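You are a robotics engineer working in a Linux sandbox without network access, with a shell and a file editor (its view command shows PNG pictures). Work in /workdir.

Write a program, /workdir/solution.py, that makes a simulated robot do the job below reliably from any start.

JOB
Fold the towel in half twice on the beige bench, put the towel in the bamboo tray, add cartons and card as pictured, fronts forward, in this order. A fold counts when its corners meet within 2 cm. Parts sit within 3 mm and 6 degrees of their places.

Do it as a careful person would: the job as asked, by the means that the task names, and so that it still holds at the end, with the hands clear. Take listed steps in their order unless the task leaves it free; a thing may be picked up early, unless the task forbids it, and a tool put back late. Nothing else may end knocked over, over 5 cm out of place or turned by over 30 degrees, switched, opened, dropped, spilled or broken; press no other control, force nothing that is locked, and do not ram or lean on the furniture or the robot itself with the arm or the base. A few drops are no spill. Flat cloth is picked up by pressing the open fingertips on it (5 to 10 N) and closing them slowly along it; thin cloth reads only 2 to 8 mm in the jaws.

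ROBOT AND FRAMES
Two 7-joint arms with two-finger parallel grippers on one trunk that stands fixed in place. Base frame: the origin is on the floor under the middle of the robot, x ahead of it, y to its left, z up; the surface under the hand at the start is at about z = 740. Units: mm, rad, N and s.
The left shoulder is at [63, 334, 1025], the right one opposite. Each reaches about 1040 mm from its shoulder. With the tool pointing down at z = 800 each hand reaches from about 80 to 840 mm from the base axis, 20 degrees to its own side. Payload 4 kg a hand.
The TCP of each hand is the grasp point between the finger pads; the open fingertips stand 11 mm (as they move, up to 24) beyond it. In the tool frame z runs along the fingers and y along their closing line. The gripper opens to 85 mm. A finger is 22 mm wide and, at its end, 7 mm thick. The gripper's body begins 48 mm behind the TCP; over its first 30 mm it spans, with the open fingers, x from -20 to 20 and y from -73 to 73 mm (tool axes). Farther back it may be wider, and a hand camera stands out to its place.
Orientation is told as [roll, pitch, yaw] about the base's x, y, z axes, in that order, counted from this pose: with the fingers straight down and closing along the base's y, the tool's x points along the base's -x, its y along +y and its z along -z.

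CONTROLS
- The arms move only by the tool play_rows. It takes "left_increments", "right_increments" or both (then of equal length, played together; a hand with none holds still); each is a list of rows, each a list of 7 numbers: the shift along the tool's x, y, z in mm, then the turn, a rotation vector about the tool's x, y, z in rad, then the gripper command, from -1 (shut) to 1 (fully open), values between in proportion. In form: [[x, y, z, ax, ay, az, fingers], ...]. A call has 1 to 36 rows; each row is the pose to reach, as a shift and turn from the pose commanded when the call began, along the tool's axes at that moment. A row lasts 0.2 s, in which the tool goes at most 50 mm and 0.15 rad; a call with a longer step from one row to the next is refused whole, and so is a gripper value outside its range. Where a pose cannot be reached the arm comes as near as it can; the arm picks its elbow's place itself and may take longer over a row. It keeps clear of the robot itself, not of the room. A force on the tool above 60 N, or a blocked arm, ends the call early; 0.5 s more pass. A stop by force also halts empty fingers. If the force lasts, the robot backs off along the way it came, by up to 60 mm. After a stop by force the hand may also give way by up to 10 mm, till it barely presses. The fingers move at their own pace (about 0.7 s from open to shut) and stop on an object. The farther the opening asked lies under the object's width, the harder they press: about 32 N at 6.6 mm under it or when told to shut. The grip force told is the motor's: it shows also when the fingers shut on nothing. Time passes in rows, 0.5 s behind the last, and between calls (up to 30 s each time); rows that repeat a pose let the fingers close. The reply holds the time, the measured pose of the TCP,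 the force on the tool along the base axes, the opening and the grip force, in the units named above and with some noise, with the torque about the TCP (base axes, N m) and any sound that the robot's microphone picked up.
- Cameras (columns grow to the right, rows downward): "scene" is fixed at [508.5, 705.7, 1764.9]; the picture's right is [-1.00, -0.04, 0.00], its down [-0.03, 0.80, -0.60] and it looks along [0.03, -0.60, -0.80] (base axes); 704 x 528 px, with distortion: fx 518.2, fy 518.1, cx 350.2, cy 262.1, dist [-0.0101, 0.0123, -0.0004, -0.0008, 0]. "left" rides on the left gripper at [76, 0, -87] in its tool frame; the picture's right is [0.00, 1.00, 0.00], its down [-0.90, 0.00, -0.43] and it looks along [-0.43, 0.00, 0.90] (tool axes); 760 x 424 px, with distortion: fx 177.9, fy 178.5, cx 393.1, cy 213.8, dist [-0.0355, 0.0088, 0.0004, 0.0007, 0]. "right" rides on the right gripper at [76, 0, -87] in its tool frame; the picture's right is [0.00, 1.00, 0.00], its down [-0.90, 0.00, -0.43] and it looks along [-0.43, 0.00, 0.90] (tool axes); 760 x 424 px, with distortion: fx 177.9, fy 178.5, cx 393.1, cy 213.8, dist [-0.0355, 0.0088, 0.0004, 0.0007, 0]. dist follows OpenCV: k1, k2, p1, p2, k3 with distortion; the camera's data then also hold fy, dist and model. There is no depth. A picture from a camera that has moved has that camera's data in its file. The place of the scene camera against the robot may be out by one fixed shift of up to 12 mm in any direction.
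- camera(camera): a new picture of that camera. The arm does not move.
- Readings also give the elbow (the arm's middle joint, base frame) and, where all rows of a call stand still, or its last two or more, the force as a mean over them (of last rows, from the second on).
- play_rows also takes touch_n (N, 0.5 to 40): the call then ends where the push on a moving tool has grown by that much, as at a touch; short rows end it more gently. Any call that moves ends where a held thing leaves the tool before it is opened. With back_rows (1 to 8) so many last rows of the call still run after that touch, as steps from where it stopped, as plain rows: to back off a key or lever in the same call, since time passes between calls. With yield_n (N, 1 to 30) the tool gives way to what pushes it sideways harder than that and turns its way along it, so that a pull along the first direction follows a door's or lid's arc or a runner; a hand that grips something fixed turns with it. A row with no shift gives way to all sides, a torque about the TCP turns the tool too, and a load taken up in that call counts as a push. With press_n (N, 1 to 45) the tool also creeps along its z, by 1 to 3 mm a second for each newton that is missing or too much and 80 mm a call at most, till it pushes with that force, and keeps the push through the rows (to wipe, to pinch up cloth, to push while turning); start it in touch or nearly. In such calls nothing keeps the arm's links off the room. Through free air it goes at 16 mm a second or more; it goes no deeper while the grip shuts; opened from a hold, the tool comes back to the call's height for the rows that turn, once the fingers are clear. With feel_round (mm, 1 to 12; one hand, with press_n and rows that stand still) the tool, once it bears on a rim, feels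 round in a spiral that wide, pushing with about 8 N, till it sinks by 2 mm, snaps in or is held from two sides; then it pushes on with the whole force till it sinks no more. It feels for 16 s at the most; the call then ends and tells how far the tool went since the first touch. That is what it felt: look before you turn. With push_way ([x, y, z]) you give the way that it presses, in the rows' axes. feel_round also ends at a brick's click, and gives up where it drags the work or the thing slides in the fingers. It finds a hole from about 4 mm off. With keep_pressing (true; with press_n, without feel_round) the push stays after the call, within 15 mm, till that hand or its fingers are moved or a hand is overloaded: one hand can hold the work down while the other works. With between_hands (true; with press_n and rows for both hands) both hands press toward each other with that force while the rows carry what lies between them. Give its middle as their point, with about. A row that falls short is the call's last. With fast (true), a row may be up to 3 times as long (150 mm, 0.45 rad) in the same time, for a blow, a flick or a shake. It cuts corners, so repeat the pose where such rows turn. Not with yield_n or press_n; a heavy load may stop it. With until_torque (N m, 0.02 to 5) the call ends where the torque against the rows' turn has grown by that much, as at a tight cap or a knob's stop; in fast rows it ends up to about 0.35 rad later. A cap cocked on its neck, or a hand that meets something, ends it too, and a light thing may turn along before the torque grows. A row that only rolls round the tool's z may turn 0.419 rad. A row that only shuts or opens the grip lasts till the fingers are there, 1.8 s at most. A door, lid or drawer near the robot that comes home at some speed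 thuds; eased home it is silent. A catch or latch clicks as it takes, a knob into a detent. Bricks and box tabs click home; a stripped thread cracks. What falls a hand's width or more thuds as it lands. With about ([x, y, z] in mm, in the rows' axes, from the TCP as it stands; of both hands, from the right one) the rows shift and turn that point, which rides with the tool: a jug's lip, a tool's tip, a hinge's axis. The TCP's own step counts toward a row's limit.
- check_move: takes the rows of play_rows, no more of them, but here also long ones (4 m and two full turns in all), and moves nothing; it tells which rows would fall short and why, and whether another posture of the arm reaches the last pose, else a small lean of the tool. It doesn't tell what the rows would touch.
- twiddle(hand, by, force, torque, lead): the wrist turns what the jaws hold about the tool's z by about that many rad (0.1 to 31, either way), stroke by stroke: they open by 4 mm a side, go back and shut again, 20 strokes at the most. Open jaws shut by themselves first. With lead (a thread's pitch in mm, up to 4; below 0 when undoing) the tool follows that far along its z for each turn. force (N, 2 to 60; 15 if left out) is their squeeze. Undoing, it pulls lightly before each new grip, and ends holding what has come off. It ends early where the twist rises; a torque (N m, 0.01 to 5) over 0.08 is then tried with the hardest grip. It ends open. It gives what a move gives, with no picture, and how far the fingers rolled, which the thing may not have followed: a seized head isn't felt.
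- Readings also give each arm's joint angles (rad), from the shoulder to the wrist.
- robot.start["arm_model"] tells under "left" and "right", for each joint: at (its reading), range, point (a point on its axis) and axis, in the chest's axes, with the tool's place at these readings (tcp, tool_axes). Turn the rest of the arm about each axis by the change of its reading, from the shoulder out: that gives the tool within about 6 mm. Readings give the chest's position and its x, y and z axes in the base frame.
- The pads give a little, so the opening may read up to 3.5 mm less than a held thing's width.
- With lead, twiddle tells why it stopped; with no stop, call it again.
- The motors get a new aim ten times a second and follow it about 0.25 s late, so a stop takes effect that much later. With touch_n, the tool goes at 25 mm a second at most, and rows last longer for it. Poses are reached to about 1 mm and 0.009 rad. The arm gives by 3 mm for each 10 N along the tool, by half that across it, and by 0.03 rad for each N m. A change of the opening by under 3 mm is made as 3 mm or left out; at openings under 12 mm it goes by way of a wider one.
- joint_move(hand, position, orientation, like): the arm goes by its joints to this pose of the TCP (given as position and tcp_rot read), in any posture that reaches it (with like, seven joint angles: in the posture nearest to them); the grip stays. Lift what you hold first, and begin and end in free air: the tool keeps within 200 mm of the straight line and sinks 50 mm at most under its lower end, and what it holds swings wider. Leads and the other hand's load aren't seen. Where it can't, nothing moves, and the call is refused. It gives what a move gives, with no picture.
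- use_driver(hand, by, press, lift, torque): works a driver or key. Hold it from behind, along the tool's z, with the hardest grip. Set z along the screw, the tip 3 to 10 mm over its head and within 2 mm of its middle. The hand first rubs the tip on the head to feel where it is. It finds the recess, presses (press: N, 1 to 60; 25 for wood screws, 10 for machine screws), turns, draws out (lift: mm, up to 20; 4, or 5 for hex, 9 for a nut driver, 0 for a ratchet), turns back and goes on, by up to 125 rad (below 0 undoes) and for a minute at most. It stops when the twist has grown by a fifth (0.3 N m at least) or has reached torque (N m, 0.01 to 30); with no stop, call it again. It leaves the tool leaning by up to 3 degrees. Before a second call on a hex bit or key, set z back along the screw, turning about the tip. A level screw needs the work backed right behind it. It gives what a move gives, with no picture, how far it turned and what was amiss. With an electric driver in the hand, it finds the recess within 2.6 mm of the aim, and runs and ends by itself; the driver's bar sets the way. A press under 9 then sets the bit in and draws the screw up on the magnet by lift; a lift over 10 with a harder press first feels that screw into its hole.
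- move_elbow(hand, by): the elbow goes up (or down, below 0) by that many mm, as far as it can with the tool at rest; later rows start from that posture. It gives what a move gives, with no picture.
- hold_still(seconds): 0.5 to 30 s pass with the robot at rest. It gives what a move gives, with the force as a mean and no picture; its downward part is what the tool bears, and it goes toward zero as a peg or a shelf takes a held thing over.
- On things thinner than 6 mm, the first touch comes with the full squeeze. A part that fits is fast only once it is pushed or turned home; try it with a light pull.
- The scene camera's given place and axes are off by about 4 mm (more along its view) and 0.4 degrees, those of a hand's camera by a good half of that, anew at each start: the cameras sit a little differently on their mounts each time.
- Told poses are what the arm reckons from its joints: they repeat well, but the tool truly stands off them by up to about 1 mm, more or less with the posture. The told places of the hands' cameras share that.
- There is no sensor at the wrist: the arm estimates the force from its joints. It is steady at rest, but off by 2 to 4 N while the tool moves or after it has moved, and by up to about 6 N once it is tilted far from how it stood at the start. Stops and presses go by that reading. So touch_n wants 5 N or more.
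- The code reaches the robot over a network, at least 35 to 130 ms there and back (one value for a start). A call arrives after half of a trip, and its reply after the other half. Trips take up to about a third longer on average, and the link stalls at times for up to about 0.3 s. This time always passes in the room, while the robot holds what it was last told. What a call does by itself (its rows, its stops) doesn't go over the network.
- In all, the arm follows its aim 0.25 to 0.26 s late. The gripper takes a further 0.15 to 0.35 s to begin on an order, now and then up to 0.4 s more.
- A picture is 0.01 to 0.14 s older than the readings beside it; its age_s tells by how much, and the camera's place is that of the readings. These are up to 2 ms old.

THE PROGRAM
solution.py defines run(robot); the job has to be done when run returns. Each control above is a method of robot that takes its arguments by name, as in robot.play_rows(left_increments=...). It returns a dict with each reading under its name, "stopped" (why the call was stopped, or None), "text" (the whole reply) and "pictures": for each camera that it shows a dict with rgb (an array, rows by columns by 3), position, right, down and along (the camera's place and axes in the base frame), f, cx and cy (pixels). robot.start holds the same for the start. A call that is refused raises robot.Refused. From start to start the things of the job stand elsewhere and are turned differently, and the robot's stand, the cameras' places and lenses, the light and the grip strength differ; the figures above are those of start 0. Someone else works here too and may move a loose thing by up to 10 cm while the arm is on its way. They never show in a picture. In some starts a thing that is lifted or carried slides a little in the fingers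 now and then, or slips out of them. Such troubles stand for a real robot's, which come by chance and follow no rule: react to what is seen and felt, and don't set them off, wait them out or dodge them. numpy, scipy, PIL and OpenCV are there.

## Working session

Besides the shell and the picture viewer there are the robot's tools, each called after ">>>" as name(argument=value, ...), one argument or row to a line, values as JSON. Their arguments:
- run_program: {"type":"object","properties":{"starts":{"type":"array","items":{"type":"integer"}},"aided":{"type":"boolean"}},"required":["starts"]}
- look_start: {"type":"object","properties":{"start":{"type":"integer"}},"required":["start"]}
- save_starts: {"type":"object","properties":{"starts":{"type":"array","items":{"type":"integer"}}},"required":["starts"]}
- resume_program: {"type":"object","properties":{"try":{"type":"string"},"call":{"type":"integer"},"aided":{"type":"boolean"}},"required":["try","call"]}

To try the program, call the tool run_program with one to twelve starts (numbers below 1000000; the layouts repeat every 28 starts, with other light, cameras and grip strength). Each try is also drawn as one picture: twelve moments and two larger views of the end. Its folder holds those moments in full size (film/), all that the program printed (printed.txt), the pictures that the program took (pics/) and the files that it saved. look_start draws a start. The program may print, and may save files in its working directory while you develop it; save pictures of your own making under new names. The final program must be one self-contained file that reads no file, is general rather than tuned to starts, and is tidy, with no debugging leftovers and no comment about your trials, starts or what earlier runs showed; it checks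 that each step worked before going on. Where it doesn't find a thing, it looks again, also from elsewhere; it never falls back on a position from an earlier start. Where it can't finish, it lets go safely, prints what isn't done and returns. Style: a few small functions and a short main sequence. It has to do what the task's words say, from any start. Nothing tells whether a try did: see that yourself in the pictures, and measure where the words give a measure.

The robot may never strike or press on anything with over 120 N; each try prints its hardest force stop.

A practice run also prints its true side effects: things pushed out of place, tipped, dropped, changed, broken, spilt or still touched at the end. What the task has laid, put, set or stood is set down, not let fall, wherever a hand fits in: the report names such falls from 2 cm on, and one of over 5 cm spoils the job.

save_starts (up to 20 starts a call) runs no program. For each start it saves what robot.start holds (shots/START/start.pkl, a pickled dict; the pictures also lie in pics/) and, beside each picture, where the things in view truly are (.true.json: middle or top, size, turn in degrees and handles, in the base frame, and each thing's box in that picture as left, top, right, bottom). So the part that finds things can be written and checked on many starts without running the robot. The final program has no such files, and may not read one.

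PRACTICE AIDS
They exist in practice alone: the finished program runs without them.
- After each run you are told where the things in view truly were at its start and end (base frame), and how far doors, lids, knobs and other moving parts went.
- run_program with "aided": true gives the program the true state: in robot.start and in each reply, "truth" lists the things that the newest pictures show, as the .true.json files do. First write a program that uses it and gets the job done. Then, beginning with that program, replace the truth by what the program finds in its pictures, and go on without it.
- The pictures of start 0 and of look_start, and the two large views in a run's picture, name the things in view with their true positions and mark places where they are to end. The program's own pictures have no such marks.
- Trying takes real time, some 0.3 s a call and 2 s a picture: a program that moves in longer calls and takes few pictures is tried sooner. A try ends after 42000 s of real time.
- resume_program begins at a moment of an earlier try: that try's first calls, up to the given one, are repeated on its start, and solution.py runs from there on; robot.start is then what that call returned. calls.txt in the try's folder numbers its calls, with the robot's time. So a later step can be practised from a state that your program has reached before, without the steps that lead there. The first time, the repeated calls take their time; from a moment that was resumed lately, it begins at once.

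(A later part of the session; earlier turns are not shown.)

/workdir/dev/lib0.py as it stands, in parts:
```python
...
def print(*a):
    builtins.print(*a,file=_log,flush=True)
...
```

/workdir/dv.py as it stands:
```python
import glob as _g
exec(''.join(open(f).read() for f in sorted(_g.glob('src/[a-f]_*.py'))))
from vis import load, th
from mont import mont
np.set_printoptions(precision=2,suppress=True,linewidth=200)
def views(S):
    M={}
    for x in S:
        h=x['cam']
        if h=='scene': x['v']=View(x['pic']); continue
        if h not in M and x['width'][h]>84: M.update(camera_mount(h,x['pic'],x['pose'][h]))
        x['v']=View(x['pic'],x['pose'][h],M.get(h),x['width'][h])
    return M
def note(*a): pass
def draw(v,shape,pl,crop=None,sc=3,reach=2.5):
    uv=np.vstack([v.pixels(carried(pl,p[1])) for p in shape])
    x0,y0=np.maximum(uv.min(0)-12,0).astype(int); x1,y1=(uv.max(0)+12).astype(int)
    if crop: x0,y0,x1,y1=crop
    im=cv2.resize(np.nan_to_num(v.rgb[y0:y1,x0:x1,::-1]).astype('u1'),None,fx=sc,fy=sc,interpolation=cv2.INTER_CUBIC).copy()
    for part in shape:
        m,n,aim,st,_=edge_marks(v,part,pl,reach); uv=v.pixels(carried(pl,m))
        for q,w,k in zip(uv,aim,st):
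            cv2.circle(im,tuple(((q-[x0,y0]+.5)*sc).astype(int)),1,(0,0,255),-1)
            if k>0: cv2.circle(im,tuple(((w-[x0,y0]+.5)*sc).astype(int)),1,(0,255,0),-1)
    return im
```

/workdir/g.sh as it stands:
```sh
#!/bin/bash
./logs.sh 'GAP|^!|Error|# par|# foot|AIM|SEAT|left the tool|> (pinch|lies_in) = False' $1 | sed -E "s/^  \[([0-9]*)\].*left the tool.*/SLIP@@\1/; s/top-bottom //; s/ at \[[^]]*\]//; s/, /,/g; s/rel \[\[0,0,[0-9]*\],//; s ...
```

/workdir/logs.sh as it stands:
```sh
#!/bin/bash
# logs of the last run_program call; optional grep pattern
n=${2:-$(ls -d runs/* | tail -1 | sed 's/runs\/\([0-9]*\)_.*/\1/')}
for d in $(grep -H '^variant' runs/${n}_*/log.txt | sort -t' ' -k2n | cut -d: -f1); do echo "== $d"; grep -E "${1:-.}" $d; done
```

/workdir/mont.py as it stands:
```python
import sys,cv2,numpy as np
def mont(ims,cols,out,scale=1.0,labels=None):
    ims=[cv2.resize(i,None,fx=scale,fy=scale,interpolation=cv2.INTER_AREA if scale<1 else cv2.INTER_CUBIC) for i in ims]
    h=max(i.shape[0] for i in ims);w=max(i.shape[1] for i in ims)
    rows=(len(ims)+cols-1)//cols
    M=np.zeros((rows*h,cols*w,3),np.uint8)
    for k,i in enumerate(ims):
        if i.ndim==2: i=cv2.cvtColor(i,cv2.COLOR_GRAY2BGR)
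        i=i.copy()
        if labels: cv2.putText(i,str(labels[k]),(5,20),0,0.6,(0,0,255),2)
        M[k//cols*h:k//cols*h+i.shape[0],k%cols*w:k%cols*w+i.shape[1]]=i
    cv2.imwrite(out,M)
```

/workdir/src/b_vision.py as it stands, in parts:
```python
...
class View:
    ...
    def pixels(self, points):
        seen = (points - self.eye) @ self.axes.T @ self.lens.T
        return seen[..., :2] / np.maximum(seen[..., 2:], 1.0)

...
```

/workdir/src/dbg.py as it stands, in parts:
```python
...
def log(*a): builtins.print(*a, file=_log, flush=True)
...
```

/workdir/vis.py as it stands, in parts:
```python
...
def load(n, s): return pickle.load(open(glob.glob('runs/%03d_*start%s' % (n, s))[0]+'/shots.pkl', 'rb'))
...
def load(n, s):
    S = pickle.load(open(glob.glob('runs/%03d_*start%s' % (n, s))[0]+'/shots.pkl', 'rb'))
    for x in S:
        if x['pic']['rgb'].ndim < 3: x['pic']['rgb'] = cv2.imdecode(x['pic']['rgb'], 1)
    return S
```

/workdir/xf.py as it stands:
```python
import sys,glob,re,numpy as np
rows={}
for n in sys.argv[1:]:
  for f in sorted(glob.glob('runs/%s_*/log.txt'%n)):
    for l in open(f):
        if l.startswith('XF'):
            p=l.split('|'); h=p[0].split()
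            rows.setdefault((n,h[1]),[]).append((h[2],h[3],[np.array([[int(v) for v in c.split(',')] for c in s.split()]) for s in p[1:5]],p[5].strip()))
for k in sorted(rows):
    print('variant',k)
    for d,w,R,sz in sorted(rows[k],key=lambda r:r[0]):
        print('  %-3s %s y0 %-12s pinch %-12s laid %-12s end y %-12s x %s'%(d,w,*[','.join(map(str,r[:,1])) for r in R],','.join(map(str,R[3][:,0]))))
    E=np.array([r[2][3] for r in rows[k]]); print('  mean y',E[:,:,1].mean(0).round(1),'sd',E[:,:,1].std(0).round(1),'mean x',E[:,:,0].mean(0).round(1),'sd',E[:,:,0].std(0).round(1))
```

>>> run_program(
  starts=[0,1,2,3,4,5,6,7,8,9,10,11],
  aided=true,
)

```text
start 0: the program ran to its end; ended at 247 s after 109 calls; force stops 0; side effects: none; picture: runs/028_start0/film.png
truly, at the start (base frame, mm): towel middle [617.0, 112.0, 743.0], its own corners [[423.0, 222.0, 745.0], [506.0, -81.0, 743.0], [812.0, 5.0, 743.0], [728.0, 306.0, 743.0]], 100% lying open; beige bench top [815.0, -30.0, 740.0], turned -90.0 degrees; bamboo tray top [573.0, -252.0, 745.0], turned -90.0 degrees; price card middle [474.0, -442.0, 776.0], turned 169.0 degrees; small cream carton middle [756.0, -421.0, 785.0], turned 124.0 degrees; large wash carton middle [592.0, -397.0, 807.0], turned -86.0 degrees; price card rest middle [474.0, -442.0, 751.0], turned 169.0 degrees; bamboo tray middle [594.0, -252.0, 755.0], turned -90.0 degrees
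truly, at the end (base frame, mm): towel middle [573.0, -250.0, 760.0], its own corners [[552.0, -195.0, 748.0], [651.0, -191.0, 754.0], [650.0, -173.0, 751.0], [596.0, -177.0, 749.0]], 24% lying open; beige bench top [815.0, -30.0, 740.0], turned -90.0 degrees; bamboo tray top [573.0, -252.0, 745.0], turned -90.0 degrees; price card middle [474.0, -442.0, 776.0], turned 169.0 degrees; small cream carton middle [756.0, -421.0, 785.0], turned 124.0 degrees; large wash carton middle [592.0, -397.0, 807.0], turned -86.0 degrees; bamboo tray middle [594.0, -252.0, 755.0], turned -90.0 degrees; price card rest middle [474.0, -442.0, 751.0], turned 169.0 degrees

start 1: the program ran to its end; ended at 246 s after 108 calls; force stops 0; side effects: none; picture: runs/028_start1/film.png
truly, at the start (base frame, mm): towel middle [524.0, 121.0, 743.0], its own corners [[333.0, 235.0, 745.0], [408.0, -69.0, 743.0], [716.0, 8.0, 743.0], [640.0, 312.0, 743.0]], 100% lying open; beige bench top [715.0, -30.0, 740.0], turned -90.0 degrees; bamboo tray top [473.0, -252.0, 745.0], turned -90.0 degrees; price card middle [403.0, -424.0, 776.0], turned 172.0 degrees; small cream carton middle [722.0, -379.0, 785.0], turned 31.0 degrees; large wash carton middle [497.0, -431.0, 807.0], turned 138.0 degrees; price card rest middle [403.0, -424.0, 751.0], turned 172.0 degrees; header card middle [715.0, -689.0, 841.0], turned 0.0 degrees; bamboo tray middle [494.0, -252.0, 755.0], turned -90.0 degrees; lane divider middle [715.0, -730.0, 798.0], turned 0.0 degrees; card rest middle [715.0, -710.0, 755.0], turned 0.0 degrees; new bud box middle [630.0, -835.0, 778.0], turned -86.0 degrees
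truly, at the end (base frame, mm): towel middle [470.0, -245.0, 759.0], its own corners [[532.0, -161.0, 748.0], [550.0, -188.0, 766.0], [546.0, -167.0, 759.0], [538.0, -158.0, 752.0]], 25% lying open; beige bench top [715.0, -30.0, 740.0], turned -90.0 degrees; bamboo tray top [473.0, -252.0, 745.0], turned -90.0 degrees; price card middle [403.0, -424.0, 776.0], turned 172.0 degrees; small cream carton middle [722.0, -379.0, 785.0], turned 31.0 degrees; large wash carton middle [497.0, -431.0, 807.0], turned 138.0 degrees; bamboo tray middle [494.0, -252.0, 755.0], turned -90.0 degrees; price card rest middle [403.0, -424.0, 751.0], turned 172.0 degrees

start 2: the program ran to its end; ended at 259 s after 107 calls; force stops 0; side effects: none; picture: runs/028_start2/film.png
truly, at the start (base frame, mm): towel middle [651.0, 139.0, 743.0], its own corners [[453.0, 239.0, 745.0], [549.0, -59.0, 743.0], [851.0, 40.0, 743.0], [753.0, 337.0, 743.0]], 100% lying open; beige bench top [815.0, -30.0, 740.0], turned -90.0 degrees; bamboo tray top [573.0, -252.0, 745.0], turned -90.0 degrees; price card middle [493.0, -417.0, 776.0], turned -179.0 degrees; small cream carton middle [596.0, -431.0, 785.0], turned 150.0 degrees; large wash carton middle [499.0, -487.0, 807.0], turned -133.0 degrees; price card rest middle [493.0, -418.0, 751.0], turned -179.0 degrees; header card middle [815.0, -689.0, 841.0], turned 0.0 degrees; bamboo tray middle [594.0, -252.0, 755.0], turned -90.0 degrees; card rest middle [815.0, -710.0, 755.0], turned 0.0 degrees; new bud box middle [730.0, -835.0, 778.0], turned -86.0 degrees
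truly, at the end (base frame, mm): towel middle [538.0, 255.0, 761.0], its own corners [[545.0, 242.0, 743.0], [606.0, 328.0, 770.0], [606.0, 307.0, 743.0], [594.0, 285.0, 743.0]], 21% lying open; beige bench top [815.0, -30.0, 740.0], turned -90.0 degrees; price card middle [493.0, -417.0, 776.0], turned -179.0 degrees; small cream carton middle [596.0, -431.0, 785.0], turned 150.0 degrees; large wash carton middle [499.0, -487.0, 807.0], turned -133.0 degrees

start 3: the program ran to its end; ended at 249 s after 109 calls; force stops 0; side effects: none; picture: runs/028_start3/film.png
truly, at the start (base frame, mm): towel middle [526.0, 126.0, 743.0], its own corners [[338.0, 245.0, 745.0], [405.0, -61.0, 743.0], [715.0, 9.0, 743.0], [647.0, 314.0, 743.0]], 100% lying open; beige bench top [715.0, -30.0, 740.0], turned -90.0 degrees; bamboo tray top [473.0, -252.0, 745.0], turned -90.0 degrees; price card middle [388.0, -424.0, 776.0], turned 162.0 degrees; small cream carton middle [663.0, -411.0, 785.0], turned 87.0 degrees; large wash carton middle [511.0, -423.0, 807.0], turned 144.0 degrees; price card rest middle [388.0, -424.0, 751.0], turned 162.0 degrees; bamboo tray middle [494.0, -252.0, 755.0], turned -90.0 degrees; header card middle [715.0, -689.0, 841.0], turned 0.0 degrees
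truly, at the end (base frame, mm): towel middle [472.0, -245.0, 760.0], its own corners [[533.0, -164.0, 748.0], [540.0, -178.0, 768.0], [538.0, -162.0, 760.0], [533.0, -158.0, 753.0]], 24% lying open; beige bench top [715.0, -30.0, 740.0], turned -90.0 degrees; bamboo tray top [473.0, -252.0, 745.0], turned -90.0 degrees; price card middle [388.0, -424.0, 776.0], turned 162.0 degrees; small cream carton middle [663.0, -411.0, 785.0], turned 87.0 degrees; large wash carton middle [511.0, -423.0, 807.0], turned 144.0 degrees; bamboo tray middle [494.0, -252.0, 755.0], turned -90.0 degrees; price card rest middle [388.0, -424.0, 751.0], turned 162.0 degrees

start 4: the program ran to its end; ended at 235 s after 107 calls; force stops 0; side effects: none; picture: runs/028_start4/film.png
truly, at the start (base frame, mm): towel middle [578.0, 143.0, 743.0], its own corners [[384.0, 252.0, 745.0], [468.0, -51.0, 743.0], [772.0, 36.0, 747.0], [688.0, 337.0, 743.0]], 100% lying open; beige bench top [715.0, 20.0, 740.0], turned -90.0 degrees; bamboo tray top [473.0, -202.0, 745.0], turned -90.0 degrees; price card middle [404.0, -374.0, 776.0], turned -147.0 degrees; small cream carton middle [732.0, -422.0, 785.0], turned -94.0 degrees; large wash carton middle [579.0, -371.0, 807.0], turned -95.0 degrees; new bud box middle [630.0, -785.0, 778.0], turned -86.0 degrees; bamboo tray middle [494.0, -202.0, 755.0], turned -90.0 degrees; header card middle [715.0, -639.0, 841.0], turned 0.0 degrees; price card rest middle [404.0, -374.0, 751.0], turned -147.0 degrees
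truly, at the end (base frame, mm): towel middle [467.0, -189.0, 763.0], its own corners [[489.0, -118.0, 750.0], [543.0, -127.0, 772.0], [548.0, -115.0, 762.0], [535.0, -117.0, 749.0]], 23% lying open; beige bench top [715.0, 20.0, 740.0], turned -90.0 degrees; bamboo tray top [473.0, -202.0, 745.0], turned -90.0 degrees; price card middle [404.0, -374.0, 776.0], turned -147.0 degrees; small cream carton middle [732.0, -422.0, 785.0], turned -94.0 degrees; large wash carton middle [579.0, -371.0, 807.0], turned -95.0 degrees; bamboo tray middle [494.0, -202.0, 755.0], turned -90.0 degrees; price card rest middle [404.0, -374.0, 751.0], turned -147.0 degrees; leaflet middle [900.0, -143.0, 873.0], turned -74.0 degrees

start 5: the program ran to its end; ended at 247 s after 100 calls; force stops 0; side effects: none; picture: runs/028_start5/film.png
truly, at the start (base frame, mm): towel middle [650.0, 209.0, 743.0], its own corners [[480.0, 353.0, 745.0], [505.0, 40.0, 743.0], [822.0, 67.0, 743.0], [795.0, 379.0, 743.0]], 100% lying open; beige bench top [865.0, 20.0, 740.0], turned -90.0 degrees; bamboo tray top [623.0, -202.0, 745.0], turned -90.0 degrees; price card middle [555.0, -375.0, 776.0], turned 157.0 degrees; small cream carton middle [759.0, -373.0, 785.0], turned 21.0 degrees; large wash carton middle [654.0, -386.0, 807.0], turned -5.0 degrees
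truly, at the end (base frame, mm): towel middle [583.0, 304.0, 758.0], its own corners [[553.0, 365.0, 744.0], [656.0, 361.0, 743.0], [592.0, 364.0, 742.0], [562.0, 361.0, 742.0]], 22% lying open; beige bench top [865.0, 20.0, 740.0], turned -90.0 degrees; bamboo tray top [623.0, -202.0, 745.0], turned -90.0 degrees; price card middle [555.0, -375.0, 776.0], turned 157.0 degrees; small cream carton middle [759.0, -373.0, 785.0], turned 21.0 degrees; large wash carton middle [654.0, -386.0, 807.0], turned -5.0 degrees; bamboo tray middle [644.0, -202.0, 755.0], turned -90.0 degrees

start 6: the program ran to its end; ended at 299 s after 115 calls; force stops 0; side effects: none; picture: runs/028_start6/film.png
truly, at the start (base frame, mm): towel middle [623.0, 165.0, 743.0], its own corners [[454.0, 309.0, 745.0], [478.0, -4.0, 743.0], [795.0, 23.0, 743.0], [768.0, 334.0, 743.0]], 100% lying open; beige bench top [765.0, 20.0, 740.0], turned -90.0 degrees; bamboo tray top [523.0, -202.0, 745.0], turned -90.0 degrees; price card middle [552.0, -389.0, 776.0], turned 165.0 degrees; small cream carton middle [698.0, -367.0, 785.0], turned -73.0 degrees; large wash carton middle [422.0, -434.0, 807.0], turned -178.0 degrees; price card rest middle [552.0, -389.0, 751.0], turned 165.0 degrees; bamboo tray middle [544.0, -202.0, 755.0], turned -90.0 degrees; header card middle [765.0, -639.0, 841.0], turned 0.0 degrees
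truly, at the end (base frame, mm): towel middle [525.0, -203.0, 762.0], its own corners [[567.0, -150.0, 748.0], [597.0, -119.0, 757.0], [594.0, -117.0, 748.0], [578.0, -116.0, 748.0]], 23% lying open; beige bench top [765.0, 20.0, 740.0], turned -90.0 degrees; bamboo tray top [531.0, -186.0, 745.0], turned -96.0 degrees; price card middle [552.0, -389.0, 776.0], turned 165.0 degrees; small cream carton middle [698.0, -367.0, 785.0], turned -73.0 degrees; large wash carton middle [422.0, -434.0, 807.0], turned -178.0 degrees; bamboo tray middle [552.0, -188.0, 755.0], turned -96.0 degrees; price card rest middle [552.0, -389.0, 751.0], turned 165.0 degrees

start 7: the program ran to its end; ended at 247 s after 112 calls; force stops 0; side effects: none; picture: runs/028_start7/film.png
truly, at the start (base frame, mm): towel middle [504.0, 204.0, 743.0], its own corners [[318.0, 326.0, 745.0], [381.0, 18.0, 743.0], [692.0, 84.0, 743.0], [627.0, 390.0, 743.0]], 100% lying open; beige bench top [665.0, 20.0, 740.0], turned -90.0 degrees; bamboo tray top [423.0, -202.0, 745.0], turned -90.0 degrees; price card middle [328.0, -382.0, 776.0], turned -167.0 degrees; small cream carton middle [472.0, -424.0, 785.0], turned -136.0 degrees; large wash carton middle [609.0, -399.0, 807.0], turned -103.0 degrees; new bud box middle [580.0, -785.0, 778.0], turned -86.0 degrees; bamboo tray middle [444.0, -202.0, 755.0], turned -90.0 degrees; leaflet middle [865.0, -66.0, 873.0], turned -78.0 degrees; header card middle [665.0, -639.0, 841.0], turned 0.0 degrees
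truly, at the end (base frame, mm): towel middle [426.0, -205.0, 760.0], its own corners [[476.0, -113.0, 748.0], [502.0, -159.0, 766.0], [490.0, -128.0, 760.0], [490.0, -119.0, 748.0]], 24% lying open; beige bench top [665.0, 20.0, 740.0], turned -90.0 degrees; bamboo tray top [423.0, -202.0, 745.0], turned -90.0 degrees; price card middle [328.0, -382.0, 776.0], turned -167.0 degrees; small cream carton middle [472.0, -424.0, 785.0], turned -136.0 degrees; large wash carton middle [609.0, -399.0, 807.0], turned -103.0 degrees; bamboo tray middle [444.0, -202.0, 755.0], turned -90.0 degrees; price card rest middle [328.0, -382.0, 751.0], turned -167.0 degrees

start 8: the program ran to its end; ended at 120 s after 52 calls; force stops 0; side effects: none; picture: runs/028_start8/film.png
truly, at the start (base frame, mm): towel middle [609.0, 125.0, 743.0], its own corners [[422.0, 245.0, 745.0], [487.0, -62.0, 743.0], [798.0, 7.0, 743.0], [731.0, 312.0, 743.0]], 100% lying open; beige bench top [765.0, -30.0, 740.0], turned -90.0 degrees; bamboo tray top [523.0, -252.0, 745.0], turned -90.0 degrees; price card middle [487.0, -408.0, 776.0], turned 180.0 degrees; small cream carton middle [753.0, -345.0, 785.0], turned -110.0 degrees; large wash carton middle [617.0, -409.0, 807.0], turned -164.0 degrees; price card rest middle [487.0, -408.0, 751.0], turned 180.0 degrees; bamboo tray middle [544.0, -252.0, 755.0], turned -90.0 degrees; header card middle [765.0, -689.0, 841.0], turned 0.0 degrees
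truly, at the end (base frame, mm): towel middle [523.0, -251.0, 757.0], its own corners [[601.0, -176.0, 748.0], [587.0, -181.0, 769.0], [595.0, -169.0, 759.0], [603.0, -172.0, 754.0]], 26% lying open; beige bench top [765.0, -30.0, 740.0], turned -90.0 degrees; bamboo tray top [523.0, -252.0, 745.0], turned -90.0 degrees; price card middle [487.0, -408.0, 776.0], turned 180.0 degrees; small cream carton middle [753.0, -345.0, 785.0], turned -110.0 degrees; large wash carton middle [617.0, -409.0, 807.0], turned -164.0 degrees; bamboo tray middle [544.0, -252.0, 755.0], turned -90.0 degrees; price card rest middle [487.0, -408.0, 751.0], turned 180.0 degrees

start 9: the program ran to its end; ended at 261 s after 116 calls; force stops 0; side effects: none; picture: runs/028_start9/film.png
truly, at the start (base frame, mm): towel middle [494.0, 117.0, 743.0], its own corners [[324.0, 260.0, 745.0], [350.0, -53.0, 743.0], [667.0, -24.0, 743.0], [638.0, 288.0, 743.0]], 100% lying open; beige bench top [665.0, -80.0, 740.0], turned -90.0 degrees; bamboo tray top [423.0, -302.0, 745.0], turned -90.0 degrees; price card middle [330.0, -455.0, 776.0], turned -166.0 degrees; small cream carton middle [513.0, -485.0, 785.0], turned -134.0 degrees; large wash carton middle [638.0, -426.0, 807.0], turned 122.0 degrees; price card rest middle [330.0, -455.0, 751.0], turned -166.0 degrees; bamboo tray middle [444.0, -302.0, 755.0], turned -90.0 degrees; header card middle [665.0, -739.0, 841.0], turned 0.0 degrees; lane divider middle [665.0, -780.0, 798.0], turned 0.0 degrees; card rest middle [665.0, -760.0, 755.0], turned 0.0 degrees
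truly, at the end (base frame, mm): towel middle [419.0, -301.0, 760.0], its own corners [[461.0, -216.0, 748.0], [483.0, -231.0, 765.0], [480.0, -214.0, 757.0], [478.0, -213.0, 749.0]], 24% lying open; beige bench top [665.0, -80.0, 740.0], turned -90.0 degrees; bamboo tray top [423.0, -302.0, 745.0], turned -90.0 degrees; price card middle [330.0, -455.0, 776.0], turned -166.0 degrees; small cream carton middle [513.0, -485.0, 785.0], turned -134.0 degrees; large wash carton middle [638.0, -426.0, 807.0], turned 122.0 degrees; bamboo tray middle [444.0, -302.0, 755.0], turned -90.0 degrees; price card rest middle [330.0, -455.0, 751.0], turned -166.0 degrees

start 10: the program ran to its end; ended at 178 s after 78 calls; force stops 0; side effects: none; picture: runs/028_start10/film.png
truly, at the start (base frame, mm): towel middle [507.0, 238.0, 743.0], its own corners [[329.0, 371.0, 745.0], [373.0, 60.0, 743.0], [687.0, 107.0, 743.0], [641.0, 416.0, 743.0]], 100% lying open; beige bench top [665.0, 120.0, 740.0], turned -90.0 degrees; bamboo tray top [423.0, -102.0, 745.0], turned -90.0 degrees; price card middle [335.0, -291.0, 776.0], turned 174.0 degrees; small cream carton middle [667.0, -275.0, 785.0], turned 3.0 degrees; large wash carton middle [585.0, -337.0, 807.0], turned 108.0 degrees; bamboo tray middle [444.0, -102.0, 755.0], turned -90.0 degrees; price card rest middle [335.0, -291.0, 751.0], turned 174.0 degrees; header card middle [665.0, -539.0, 841.0], turned 0.0 degrees; leaflet middle [868.0, -73.0, 873.0], turned -83.0 degrees
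truly, at the end (base frame, mm): towel middle [425.0, -103.0, 757.0], its own corners [[507.0, -42.0, 748.0], [501.0, -42.0, 769.0], [507.0, -26.0, 758.0], [505.0, -24.0, 748.0]], 25% lying open; beige bench top [665.0, 120.0, 740.0], turned -90.0 degrees; bamboo tray top [423.0, -102.0, 745.0], turned -90.0 degrees; price card middle [335.0, -291.0, 776.0], turned 174.0 degrees; small cream carton middle [667.0, -275.0, 785.0], turned 3.0 degrees; large wash carton middle [585.0, -337.0, 807.0], turned 108.0 degrees; bamboo tray middle [444.0, -102.0, 755.0], turned -90.0 degrees; price card rest middle [335.0, -291.0, 751.0], turned 174.0 degrees

start 11: the program ran to its end; ended at 251 s after 112 calls; force stops 0; side effects: none; picture: runs/028_start11/film.png
truly, at the start (base frame, mm): towel middle [515.0, 68.0, 743.0], its own corners [[356.0, 223.0, 745.0], [359.0, -91.0, 743.0], [677.0, -86.0, 743.0], [672.0, 227.0, 743.0]], 100% lying open; beige bench top [715.0, -80.0, 740.0], turned -90.0 degrees; bamboo tray top [473.0, -302.0, 745.0], turned -90.0 degrees; price card middle [369.0, -469.0, 776.0], turned 176.0 degrees; small cream carton middle [708.0, -384.0, 785.0], turned 146.0 degrees; large wash carton middle [446.0, -531.0, 807.0], turned -180.0 degrees; price card rest middle [369.0, -469.0, 751.0], turned 176.0 degrees; bamboo tray middle [494.0, -302.0, 755.0], turned -90.0 degrees
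truly, at the end (base frame, mm): towel middle [475.0, -291.0, 761.0], its own corners [[556.0, -227.0, 748.0], [550.0, -232.0, 766.0], [552.0, -216.0, 759.0], [555.0, -219.0, 753.0]], 22% lying open; beige bench top [715.0, -80.0, 740.0], turned -90.0 degrees; bamboo tray top [473.0, -302.0, 745.0], turned -90.0 degrees; price card middle [369.0, -469.0, 776.0], turned 176.0 degrees; small cream carton middle [708.0, -384.0, 785.0], turned 146.0 degrees; large wash carton middle [446.0, -531.0, 807.0], turned -180.0 degrees; bamboo tray middle [494.0, -302.0, 755.0], turned -90.0 degrees; price card rest middle [369.0, -469.0, 751.0], turned 176.0 degrees; leaflet middle [898.0, -298.0, 873.0], turned -92.0 degrees
```

```bash
cd /workdir; python3 xf.py 028; ./g.sh 028
```

```text
variant ('028', '0')
  in  w18 y0 1,11,8       pinch 0,0,0        laid 8,8,7        end y 7,8,7        x -9,-2,-2
  in  w18 y0 12,28,6      pinch 1,2,-1       laid -3,-1,18     end y -8,-6,12     x -17,-13,18
  in  w16 y0 7,19,6       pinch -9,-6,10     laid -8,-4,11     end y -7,-3,12     x -59,-54,-12
  in  w18 y0 12,21,11     pinch 2,3,2        laid -3,2,12      end y -7,-2,7      x -22,-20,31
  in  w16 y0 4,14,7       pinch 0,0,1        laid -11,-8,-6    end y -12,-8,-6    x 2,4,2
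  in  w18 y0 16,17,14     pinch -1,0,0       laid -4,2,4       end y -3,2,3       x -25,-26,-26
  in  w17 y0 -8,5,5       pinch 0,0,0        laid 2,1,-2       end y 3,2,-1       x -9,-5,-3
  out w16 y0 -21,0,2      pinch -1,-1,0      laid -13,-7,0     end y -16,-9,-1    x 18,15,7
  out w18 y0 -21,-5,-7    pinch -1,1,-1      laid 7,7,10       end y 12,11,12     x -29,-29,-22
  out w17 y0 6,13,12      pinch 0,1,2        laid 52,56,54     end y 47,50,48     x 22,26,26
  out w15 y0 -6,-1,0      pinch -13,-2,2     laid 0,9,9        end y 8,15,11      x 9,11,15
  out w18 y0 -23,0,0      pinch -1,-3,-3     laid 8,3,4        end y 6,3,3        x -14,-11,-1
  out w18 y0 0,9,3        pinch 1,3,4        laid 12,18,21     end y 10,17,20     x 6,5,1
  mean y [3.1 6.2 9.8] sd [15.3 15.  12.9] mean x [-9.8 -7.6  2.6] sd [21.1 20.5 16.3]
variant ('028', '1')
  in  w16 y0 -8,5,7       pinch 0,1,0        laid 4,5,2        end y 4,5,2        x -4,-3,-4
  in  w16 y0 -37,-9,1     pinch 5,1,0        laid 12,4,2       end y 10,3,2       x -15,-12,-8
  in  w17 y0 4,13,6       pinch 0,-1,0       laid 4,3,6        end y 3,3,6        x -7,-4,-6
  in  w18 y0 -9,6,5       pinch 3,-1,0       laid 5,4,3        end y 4,5,3        x -5,-5,-3
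  in  w20 y0 54,64,61     pinch 6,7,8        laid 11,12,9      end y 5,6,4        x 1,0,2
  in  w16 y0 4,8,8        pinch 0,0,1        laid 3,2,1        end y 3,2,1        x -4,1,-2
  in  w15 y0 -10,0,-1     pinch 4,7,5        laid 1,7,7        end y 1,3,2        x -1,-3,-7
  in  w19 y0 -16,4,5      pinch 3,3,3        laid -6,-5,-4     end y -11,-6,-4    x -19,-29,-23
  in  w18 y0 11,27,24     pinch -15,-15,-14  laid -24,-27,-24  end y -25,-26,-23  x -16,-18,-18
  out w17 y0 8,19,15      pinch 1,-1,0       laid 76,67,-7     end y 70,65,-8     x 14,-11,3
  out w18 y0 5,19,18      pinch 4,4,5        laid 38,41,6      end y 36,39,9      x -27,-30,-50
  out w17 y0 -8,6,1       pinch 1,0,1        laid 95,94,26     end y 91,92,24     x 22,10,11
  out w16 y0 13,19,17     pinch -1,-1,-1     laid 47,25,1      end y 42,32,-4     x -27,-39,-28
  mean y [17.9 17.2  1.1] sd [31.6 30.7 10.2] mean x [ -6.8 -11.  -10.2] sd [13.8 13.7 15.4]
variant ('028', '2')
  in  w16 y0 73,84,6      pinch 3,3,1        laid -80,-81,-3   end y -82,-80,-2   x -18,0,-2
  in  w16 y0 -3,8,10      pinch -1,0,0       laid 2,2,1        end y 1,2,1        x -1,1,-1
  in  w17 y0 6,15,8       pinch 0,-1,1       laid -2,1,4       end y -3,0,3       x -3,2,-2
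  in  w18 y0 40,57,27     pinch -10,-10,3    laid -52,-54,-21  end y -54,-55,-21  x -13,-13,-3
  in  w16 y0 75,93,21     pinch 0,-2,-1      laid -98,-98,-26  end y -102,-100,-28 x -17,-10,-3
  in  w18 y0 10,14,8      pinch -1,-1,0      laid 0,-2,0       end y -1,-2,0      x 1,2,-2
  in  w22 y0 55,52,13     pinch -7,-1,-7     laid -22,-17,22   end y -24,-19,21   x 27,35,11
  out w17 y0 -4,10,9      pinch -1,-1,0      laid 83,78,4      end y 76,73,4      x 16,16,8
  out w18 y0 7,16,12      pinch -2,-1,-1     laid 22,25,-2     end y 14,19,-1     x 26,27,2
  out w20 y0 59,70,65     pinch 11,11,11     laid 31,-12,-29   end y 27,-5,-22    x -15,-20,-32
  out w16 y0 7,10,9       pinch -2,0,0       laid 33,39,6      end y 33,40,4      x 15,8,3
  out w18 y0 -27,-2,1     pinch -1,-1,1      laid 30,29,32     end y 24,24,28     x 40,40,22
  out w18 y0 -16,-1,-1    pinch 2,1,1        laid 113,113,106  end y 110,110,106  x 50,51,43
  mean y [1.5 0.5 7.2] sd [56.2 55.3 32.3] mean x [ 8.3 10.7  3.4] sd [21.7 20.9 16.3]
variant ('028', '3')
  in  w14 y0 72,83,13     pinch -7,-5,-2     laid -96,-84,-11  end y -92,-82,-10  x 0,-7,-3
  in  w18 y0 22,36,11     pinch -16,-12,0    laid -48,-42,-19  end y -40,-38,-16  x 11,11,24
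  in  w15 y0 7,11,7       pinch -4,0,0       laid -14,-9,-5    end y -7,-4,-1     x 53,54,50
  in  w15 y0 40,50,13     pinch -3,-5,0      laid -69,-68,-25  end y -57,-62,-22  x 33,37,29
  in  w16 y0 -10,11,7     pinch -4,1,-1      laid -20,-17,-11  end y -11,-11,-6   x 36,41,19
  in  w17 y0 -8,18,26     pinch -12,-8,-8    laid -42,-35,-34  end y -38,-33,-32  x -17,-21,-13
  in  w17 y0 3,13,6       pinch -1,-1,-2     laid -9,-9,-9     end y -3,-4,-3     x 30,33,27
  in  w18 y0 92,107,103   pinch -5,-3,-2     laid -109,-106,-101 end y -107,-105,-100 x -50,-51,-47
  out w14 y0 -9,4,4       pinch -8,-1,-1     laid 32,36,3      end y 40,42,6      x 97,97,20
  out w16 y0 -2,10,11     pinch -1,-1,-1     laid -1,-1,-5     end y 9,9,-5       x 54,51,6
  out w16 y0 3,15,11      pinch -2,-1,-1     laid -3,-5,-4     end y 10,7,0       x 70,67,15
  out w37 y0 -26,-6,-6    pinch 0,2,3        laid 15,1,1       end y 22,5,2       x 72,15,-12
  out w17 y0 9,12,8       pinch -1,0,0       laid -3,-5,-4     end y 7,5,6        x 48,50,49
  mean y [-20.5 -20.8 -13.9] sd [42.3 39.8 27. ] mean x [33.6 29.  12.6] sd [38.3 37.8 25.6]

0 1 [4,9,7] [6,9,5] fold2 13 [12,1,23],[3,11,14],[5,8,7] 
1 1 [8,8,7] [5,7,5] fold2 15 [4,-8,21],[4,5,14],[6,7,8] 
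10 1 [12,10,6] [4,10,5] fold2 14 [0,-3,22],[2,8,14],[5,10,8] 
2 1 [6,10,7] [5,8,5] fold2 11 [1,7,25],[3,11,14],[5,7,8] 
5 1 [5,7,7] [6,8,5] fold2 14 [7,4,24],[1,14,14],[6,7,8] 
4 1 [8,9,7] [5,9,5] fold2 10 [1,4,25],[3,8,14],[6,8,8] 
6 1 [4,9,7] [6,8,5] fold2 14 [0,10,26],[-1,14,15],[6,8,8] 
7 1 [6,8,7] [6,7,4] fold2 24 [3,-10,22],[-9,11,15],[7,7,7] 
8 1 [10,7,7] [5,6,5] fold2 16 [-5,-8,22],[-1,5,15],[5,5,8] 
11 1 [6,8,7] [6,6,5] fold2 13 [1,4,26],[-3,13,15],[6,6,8] 
3 1 [6,7,7] [7,8,4] fold2 16 [0,6,26],[-4,15,15],[7,8,7] 
9 1 [3,6,7] [9,6,4] fold2 14 [0,3,24],[-3,13,15],[9,6,7] 
```

```bash
cd /workdir && cat > /tmp/a.py <<'E'
exec(open('dv.py').read())
ims=[];lab=[]
for s in (2,16,13,15,20,18):
    S=load(26,s); views(S)
    if s==2: print([(x['tag'],x['cam']) for x in S])
    for k,x in enumerate(S):
        if x['tag'] in('arc1','arc3'):
            v=x['v']; c=v.pixels(x['pose']['left'][:3]-[0,0,20]).astype(int)
            im=x['pic']['rgb'][...,::-1]; h=50 if x['cam']!='scene' else 45
            im=cv2.resize(im[max(c[1]-h,0):c[1]+h,max(c[0]-h,0):c[0]+h],(330,330),interpolation=cv2.INTER_CUBIC)
            ims.append(im); lab.append('%d %s'%(s,x['tag']))
mont(ims,4,'v/a.png',1.0,lab)
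E
python3 /tmp/a.py
```

```text
[('view:lookout', 'right'), ('view:lookout', 'right'), ('view:find_towel', 'left'), ('view:find_towel', 'left'), ('view:fold_once', 'left'), ('view:fold_once', 'right'), ('view:find_towel', 'left'), ('view:find_towel', 'left'), ('view:fold_again', 'left'), ('arc3', 'left'), ('arc3', 'right'), ('view:find_towel', 'left'), ('pinch3', 'left'), ('view:lookout', 'right')]
```

View /workdir/v/a.png

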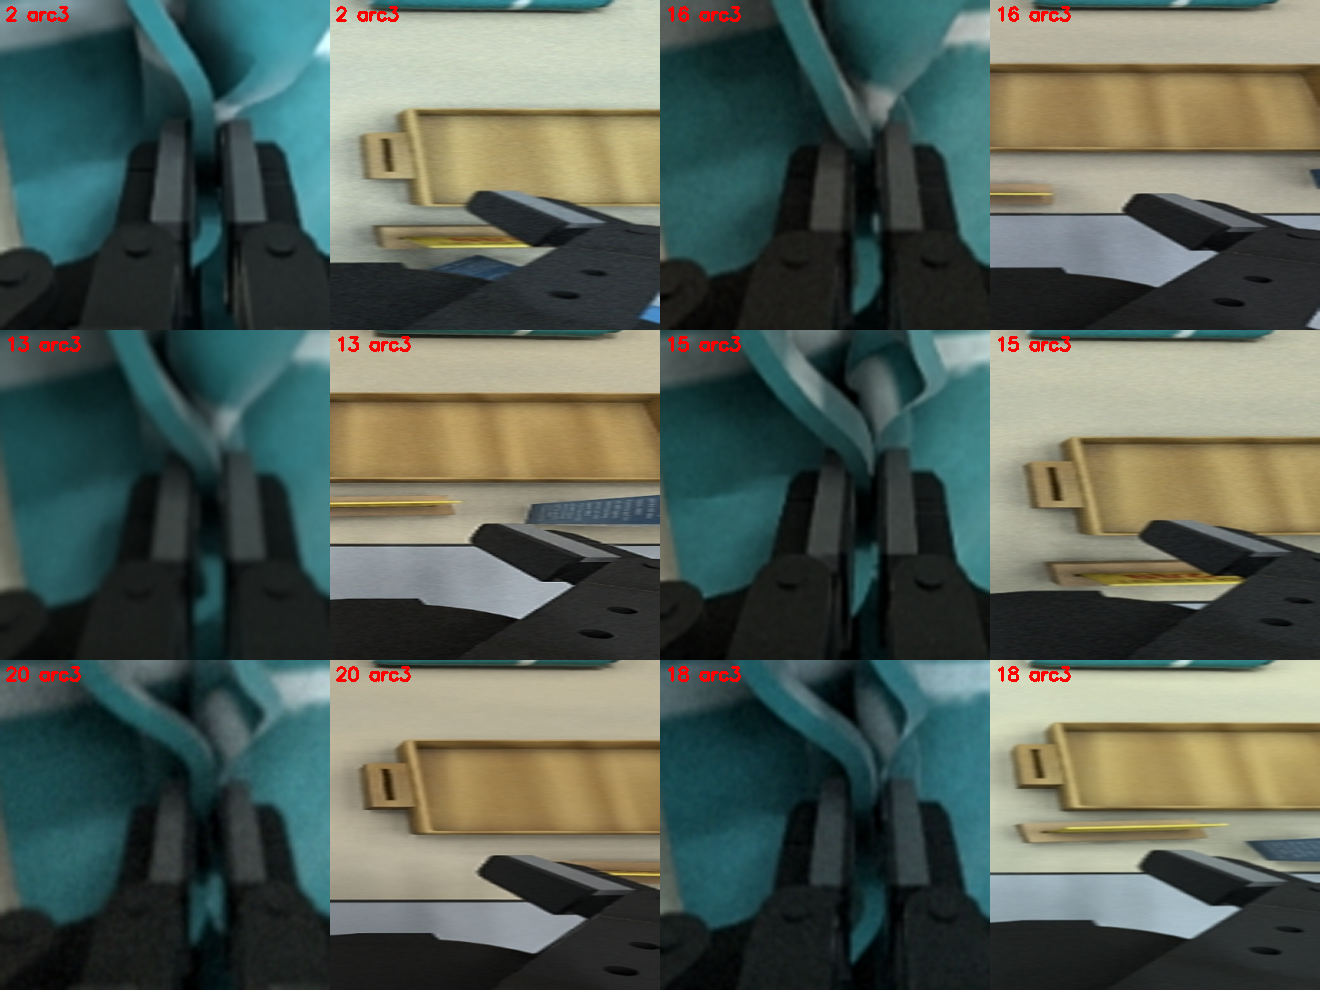

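```bash
cd /workdir && sed -n 1,75p runs/028_start1/log.txt | cut -c1-170 | tail -42; cat > /tmp/a.py <<'E'
import glob,re,numpy as np
for f in sorted(glob.glob('runs/02[78]_*/log.txt')):
    L=open(f).read().split('\n')
    i=[k for k,l in enumerate(L) if l.startswith('GAP1')][-1]; j=[k for k,l in enumerate(L) if l.startswith('GAP fold2')][0]
    ws=[re.search(r'w=([\d.]+)',l).group(1) for l in L[i:j] if l.startswith('  [') and ' l [' in l]
    print(f[5:16],L[i].split('right ')[1].split(' left')[0],ws[2:7],L[j].split('rel ')[1][12:48])
E
python3 /tmp/a.py
```

```text
> pinch = True
  [68] l [443,164,905,180,-16,0] e=[-0.0,-0.5,0.5,-0.1,-0.0,0.0] F=[-0.9,-3.0,-0.4] w=4.4 ff=43.0 q7=0.3 q3=0.5 []  
  pic 6 left view:fold_again
> far_left_corner = <522.6,323.0,740.0|0.8>
  [71] l [443,290,789,181,-25,0] e=[-1.1,0.8,-0.1,0.0,0.2,-0.0] F=[-0.6,-3.5,0.2] w=4.4 ff=42.7 q7=1.1 q3=0.4 []  
  [74] l [444,343,908,181,-25,0] e=[0.2,-0.3,0.1,0.2,-0.1,0.0] F=[-1.2,-2.6,-1.0] w=30.4 ff=0.1 q7=0.9 q3=0.5 []  
  [76] r [340,-540,1020,-90,0,0] e=[0.0,-0.2,0.2,-0.1,0.1,-0.0] F=[-1.8,0.7,0.3] w=84.8 ff=0.1 q7=2.2 q3=-0.1 []  
  [79] l [450,327,900,90,-22,0] e=[0.2,-0.0,0.3,0.2,-0.2,-0.3] F=[-1.5,-2.0,0.5] w=85.2 ff=0.0 q7=2.2 q3=0.2 []  
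  pic 7 left view:find_towel
> find_towel = <447.7,236.0,740.0|0.0>[164.0,166.0]
GAP fold2 15 rel [[0, 0, 3], [4, -8, 21], [4, 5, 14], [6, 7, 8]] top 787.0
> fold_towel = <447.7,236.0,740.0|0.0>[164.0,166.0]
  [82] l [414,535,961,90,-40,0] e=[1.4,-0.6,0.6,-0.1,0.2,-0.1] F=[-1.3,-2.5,-0.2] w=84.8 ff=0.0 q7=2.6 q3=0.3 []  
  [87] r [446,200,855,-180,0,0] e=[-1.2,0.4,-1.6,0.0,-0.2,-0.1] F=[-1.7,-0.5,1.0] w=61.6 ff=0.0 q7=-0.8 q3=0.4 []  
  [88] r [447,199,784,-180,0,0] e=[-0.7,-0.9,-0.9,0.1,-0.2,-0.0] F=[-2.5,0.8,1.2] w=61.6 ff=0.0 q7=-0.7 q3=0.4 []  
  [89] r [448,202,769,-180,0,0] e=[0.7,2.4,-14.8,0.1,0.6,0.0] F=[-2.3,-0.2,11.3] w=62.4 ff=3.2 q7=-0.7 q3=0.4 ['press_n', 'push_way']  
  [91] r [448,203,768,-180,1,0] e=[0.5,1.2,-1.2,0.1,0.1,-0.1] F=[-3.1,-1.3,16.7] w=63.2 ff=4.5 q7=-0.7 q3=0.4 ['press_n', 'push_way']  
  [95] r [450,225,774,-180,1,-1] e=[2.1,-0.3,6.5,-0.3,0.6,-0.4] F=[-0.9,-1.2,19.0] w=16.4 ff=35.2 q7=-0.8 q3=0.4 ['press_n', 'push_way']  
  pic 8 left probe
  [96] r [448,222,782,-180,0,0] e=[-2.5,-3.0,-14.6,0.0,-1.1,0.5] F=[-0.7,1.0,1.2] w=16.0 ff=32.9 q7=-0.8 q3=0.4 []  
  [105] r [474,-260,786,-180,0,0] e=[0.2,0.3,0.7,-0.0,0.1,0.0] F=[-0.6,1.4,4.2] w=15.6 ff=31.9 q7=0.2 q3=0.3 []  
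  pic 9 left probe
  [107] r [474,-260,786,-180,0,0] e=[-0.3,0.1,0.4,0.0,-0.1,-0.0] F=[-0.6,0.7,3.2] w=15.6 ff=32.3 q7=0.2 q3=0.3 ['press_n', 'push_way']  
  [114] r [474,-288,786,-180,0,0] e=[0.1,-1.2,-0.1,-0.1,0.3,-0.0] F=[-2.3,-0.2,1.0] w=70.8 ff=0.1 q7=0.2 q3=0.3 ['press_n', 'push_way']  
  [116] r [474,-287,915,-180,0,0] e=[0.1,1.5,0.2,0.1,-0.3,0.2] F=[-0.9,-0.3,-0.6] w=70.8 ff=0.2 q7=0.1 q3=0.4 []  
  [120] r [474,-312,940,-90,0,0] e=[0.1,-0.1,-0.4,-0.1,-0.0,-0.3] F=[-0.9,0.4,-0.1] w=83.6 ff=0.1 q7=1.5 q3=0.1 []  
  pic 10 right view:lookout
XF 1 in  w16 | 4,-8 4,5 6,7 | -1,0 -1,1 -1,0 | -4,4 -3,5 -4,2 | -4,4 -3,5 -4,2 | [170, 168]
  [124] r [470,-277,856,-179,0,0] e=[-0.9,-0.2,-1.0,0.0,-0.0,0.3] F=[-0.9,0.1,1.7] w=63.6 ff=0.1 q7=0.1 q3=0.4 []  
  [125] r [472,-277,790,-179,0,0] e=[1.0,-0.4,0.5,0.0,-0.2,-0.1] F=[-1.5,-0.3,0.7] w=63.6 ff=0.1 q7=0.2 q3=0.3 []  
  [127] r [472,-276,774,-179,0,0] e=[-0.1,1.8,-16.2,0.1,0.5,-0.2] F=[-2.1,-0.2,10.7] w=61.6 ff=3.5 q7=0.2 q3=0.3 ['press_n', 'push_way']  
  [128] r [472,-275,773,-179,1,0] e=[0.4,0.4,-1.4,0.1,0.2,-0.1] F=[-3.6,1.6,17.5] w=62.4 ff=5.6 q7=0.2 q3=0.3 ['press_n', 'push_way']  
  [132] r [474,-275,779,-179,1,0] e=[2.2,0.5,6.0,-0.1,0.4,-0.1] F=[-0.2,3.9,17.2] w=17.2 ff=36.5 q7=0.2 q3=0.3 ['press_n', 'push_way']  
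  pic 11 left probe
  [133] r [472,-276,792,-179,0,0] e=[-2.3,-1.7,-8.8,-0.0,-0.6,0.6] F=[-1.2,-0.6,-0.6] w=16.8 ff=34.4 q7=0.2 q3=0.3 []  
  [146] r [448,226,781,-180,0,0] e=[0.3,-0.1,1.6,-0.0,0.1,-0.1] F=[-0.6,0.9,1.8] w=16.8 ff=35.0 q7=-0.8 q3=0.3 []  
  pic 12 left probe
  [148] r [448,226,779,-180,0,0] e=[0.0,-0.3,-1.9,-0.0,-0.1,0.0] F=[-1.3,0.2,2.8] w=16.8 ff=35.0 q7=-0.8 q3=0.3 ['press_n', 'push_way']  
  [151] r [448,198,774,-180,0,0] e=[-0.1,-0.3,-4.7,-0.1,0.0,0.1] F=[-2.5,0.1,2.2] w=70.0 ff=0.8 q7=-0.8 q3=0.3 ['press_n', 'push_way']  
  [152] r [448,198,915,-180,0,0] e=[-0.1,-0.3,0.0,0.0,-0.1,0.0] F=[-0.6,-1.2,0.9] w=70.0 ff=0.1 q7=-0.8 q3=0.3 []  
  [156] r [447,176,940,-90,0,0] e=[-0.5,0.2,-0.5,0.1,-0.2,-0.2] F=[-2.7,0.3,-0.2] w=83.2 ff=0.1 q7=0.6 q3=-0.0 []  
  pic 13 right view:lookout
027_start28 [8, 7, 7] ['42.7', '8.4', '4.8', '4.8', '4.8'] [4, -10, 21], [1, 5, 14], [6, 8, 8]]
027_start30 [5, 9, 7] ['42.0', '7.7', '4.9', '4.9', '4.9'] [4, -1, 24], [-2, 9, 14], [4, 9, 8]]
027_start33 [9, 8, 7] ['41.1', '7.9', '6.8', '6.4', '6.4'] [1, -2, 22], [1, 9, 14], [7, 9, 7]] 
027_start34 [5, 8, 7] ['41.6', '8.0', '6.4', '6.4', '6.4'] [4, -3, 22], [2, 7, 14], [5, 7, 8]] 
027_start37 [7, 8, 7] ['42.8', '8.3', '5.0', '4.7', '4.7'] [5, 4, 25], [0, 13, 14], [5, 7, 8]] 
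027_start39 [6, 7, 7] ['43.3', '7.1', '5.2', '5.2', '4.8'] [2, -4, 22], [-2, 8, 14], [4, 7, 8]]
027_start42 [5, 10, 7] ['41.2', '7.6', '6.7', '6.4', '6.4'] [-11, -1, 22], [-4, 3, 15], [3, 10, 
027_start49 [5, 6, 7] ['42.9', '6.7', '5.2', '5.2', '5.2'] [4, 0, 26], [4, 8, 14], [6, 7, 8]] t
027_start50 [6, 6, 7] ['42.2', '7.8', '5.2', '4.8', '4.8'] [-5, 8, 25], [-8, 15, 15], [6, 6, 8]
027_start53 [4, 9, 7] ['41.2', '8.8', '6.4', '6.4', '6.4'] [1, 2, 22], [-2, 9, 14], [3, 8, 8]] 
027_start54 [10, 6, 6] ['42.0', '7.2', '4.3', '4.3', '4.3'] [5, -13, 23], [2, 5, 14], [8, 7, 7]]
027_start55 [5, 9, 7] ['41.1', '6.8', '5.3', '5.3', '5.3'] [1, 9, 23], [-7, 16, 14], [2, 8, 8]]
028_start0/ [4, 9, 7] ['41.2', '6.4', '5.2', '4.8', '4.8'] [12, 1, 23], [3, 11, 14], [5, 8, 7]]
028_start1/ [8, 8, 7] ['41.2', '6.4', '4.4', '4.4', '4.4'] [4, -8, 21], [4, 5, 14], [6, 7, 8]] 
028_start10 [12, 10, 6] ['41.6', '7.6', '5.9', '5.6', '5.6'] [0, -3, 22], [2, 8, 14], [5, 10, 8]]
028_start11 [6, 8, 7] ['42.4', '7.2', '5.2', '5.2', '5.2'] [1, 4, 26], [-3, 13, 15], [6, 6, 8]]
028_start2/ [6, 10, 7] ['41.5', '6.8', '5.1', '4.8', '4.8'] [1, 7, 25], [3, 11, 14], [5, 7, 8]] 
028_start3/ [6, 7, 7] ['41.3', '7.6', '5.7', '5.1', '5.1'] [0, 6, 26], [-4, 15, 15], [7, 8, 7]]
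028_start4/ [8, 9, 7] ['41.6', '6.8', '5.6', '4.9', '4.9'] [1, 4, 25], [3, 8, 14], [6, 8, 8]] t
028_start5/ [5, 7, 7] ['41.9', '7.3', '5.3', '4.3', '4.3'] [7, 4, 24], [1, 14, 14], [6, 7, 8]] 
028_start6/ [4, 9, 7] ['42.8', '8.4', '6.1', '4.8', '4.8'] [0, 10, 26], [-1, 14, 15], [6, 8, 8]
028_start7/ [6, 8, 7] ['42.5', '7.3', '4.4', '4.4', '4.0'] [3, -10, 22], [-9, 11, 15], [7, 7, 7
028_start8/ [10, 7, 7] ['43.2', '8.0', '4.8', '4.4', '4.4'] [-5, -8, 22], [-1, 5, 15], [5, 5, 8]
028_start9/ [3, 6, 7] ['42.8', '8.1', '6.4', '6.0', '6.0'] [0, 3, 24], [-3, 13, 15], [9, 6, 7]]
```

```bash
cd /workdir && grep -n -B3 -A10 "stroke" dev/d_towel_v3.py dev/d_towel_v4.py | cut -c1-200 | head -60; grep -l "stroke" runs/*/log.txt | cut -c6-8 | uniq -c
```

```text
dev/d_towel_v3.py-123-    arms.both(on_middle_line(strip, (-19, 38, 30), (-19, 18, 30)), step=14)
dev/d_towel_v3.py-124-    arms.picture('right', 'down'); corners_now('fold1')
dev/d_towel_v3.py-125-    arms.both(on_middle_line(strip, (-49, P['sk'] + 1, 30), (-69, P['sk'], 30), (-69, 32, 30)), step=14)
dev/d_towel_v3.py:126:    arms.picture('right', 'stroked'); corners_now('fold1')
dev/d_towel_v3.py-127-    arms.both({hand: [changed(arms.pose(hand), z=CLEAR)] for hand in SIDE})
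dev/d_towel_v3.py-128-
dev/d_towel_v3.py-129-
dev/d_towel_v3.py-130-def fold_again(arms, strip, length):
dev/d_towel_v3.py-131-    """With the left hand, turns the strip's right end over onto its left end."""
dev/d_towel_v3.py-132-    def on_strip(along, height, lean, opening=0):
dev/d_towel_v3.py-133-        return touching('left', strip, np.array([P['off'] + 2 * (lean < -51), along - length / 2, height]), 270, (lean, 0), opening, -11)
dev/d_towel_v3.py-134-
dev/d_towel_v3.py-135-    arms.travel('left', on_strip(10, 110, 42, 45))
dev/d_towel_v3.py-136-    if pinch(arms, {'left': on_strip(10, 14, 42, 45)}, 10) < 5:
--
dev/d_towel_v4.py-121-    lift, swing = on_middle_line(seen, (0, 184, 0)), on_middle_line(strip, (260, 174, 0, 28))
dev/d_towel_v4.py-122-    arms.both({hand: lift[hand] + swing[hand] for hand in SIDE}, step=35)
dev/d_towel_v4.py-123-    arms.both(on_middle_line(strip, (210, 151, 0, 28), (160, 141, 0, 28), (125, 127, 0, 22), (90, 105, 0, 17), (-40, 16, 0, 10)), step=17)
dev/d_towel_v4.py:124:    arms.both(on_middle_line(strip, (-40, 17, 30, 10), (-44, 38, 30), *P['stroke']), step=14)
dev/d_towel_v4.py-125-    arms.both({hand: [changed(arms.pose(hand), z=CLEAR)] for hand in SIDE})
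dev/d_towel_v4.py-126-
dev/d_towel_v4.py-127-
dev/d_towel_v4.py-128-def far_left_corner(view, guess):
dev/d_towel_v4.py-129-    """The place of the strip's far left corner, from the two edges that meet there."""
dev/d_towel_v4.py-130-    edges = [('teal', np.array([[-100, 0, 10], [-8, 0, 10], [0, -8, 10], [0, -90, 10]]), False)]
dev/d_towel_v4.py-131-    corner, share = fit([view.without()], edges, guess, (15, 15, 0.1, 0, 0, 3), (24, 12, 6, 4, 3))
dev/d_towel_v4.py-132-    note('corner', corner[:2, 3], '%.1f %.2f' % (yaw_of(corner), share))
dev/d_towel_v4.py-133-    if share < 0.5:
dev/d_towel_v4.py-134-        raise Trouble('the corner of the towel was not seen')
      1 021
     12 022
```

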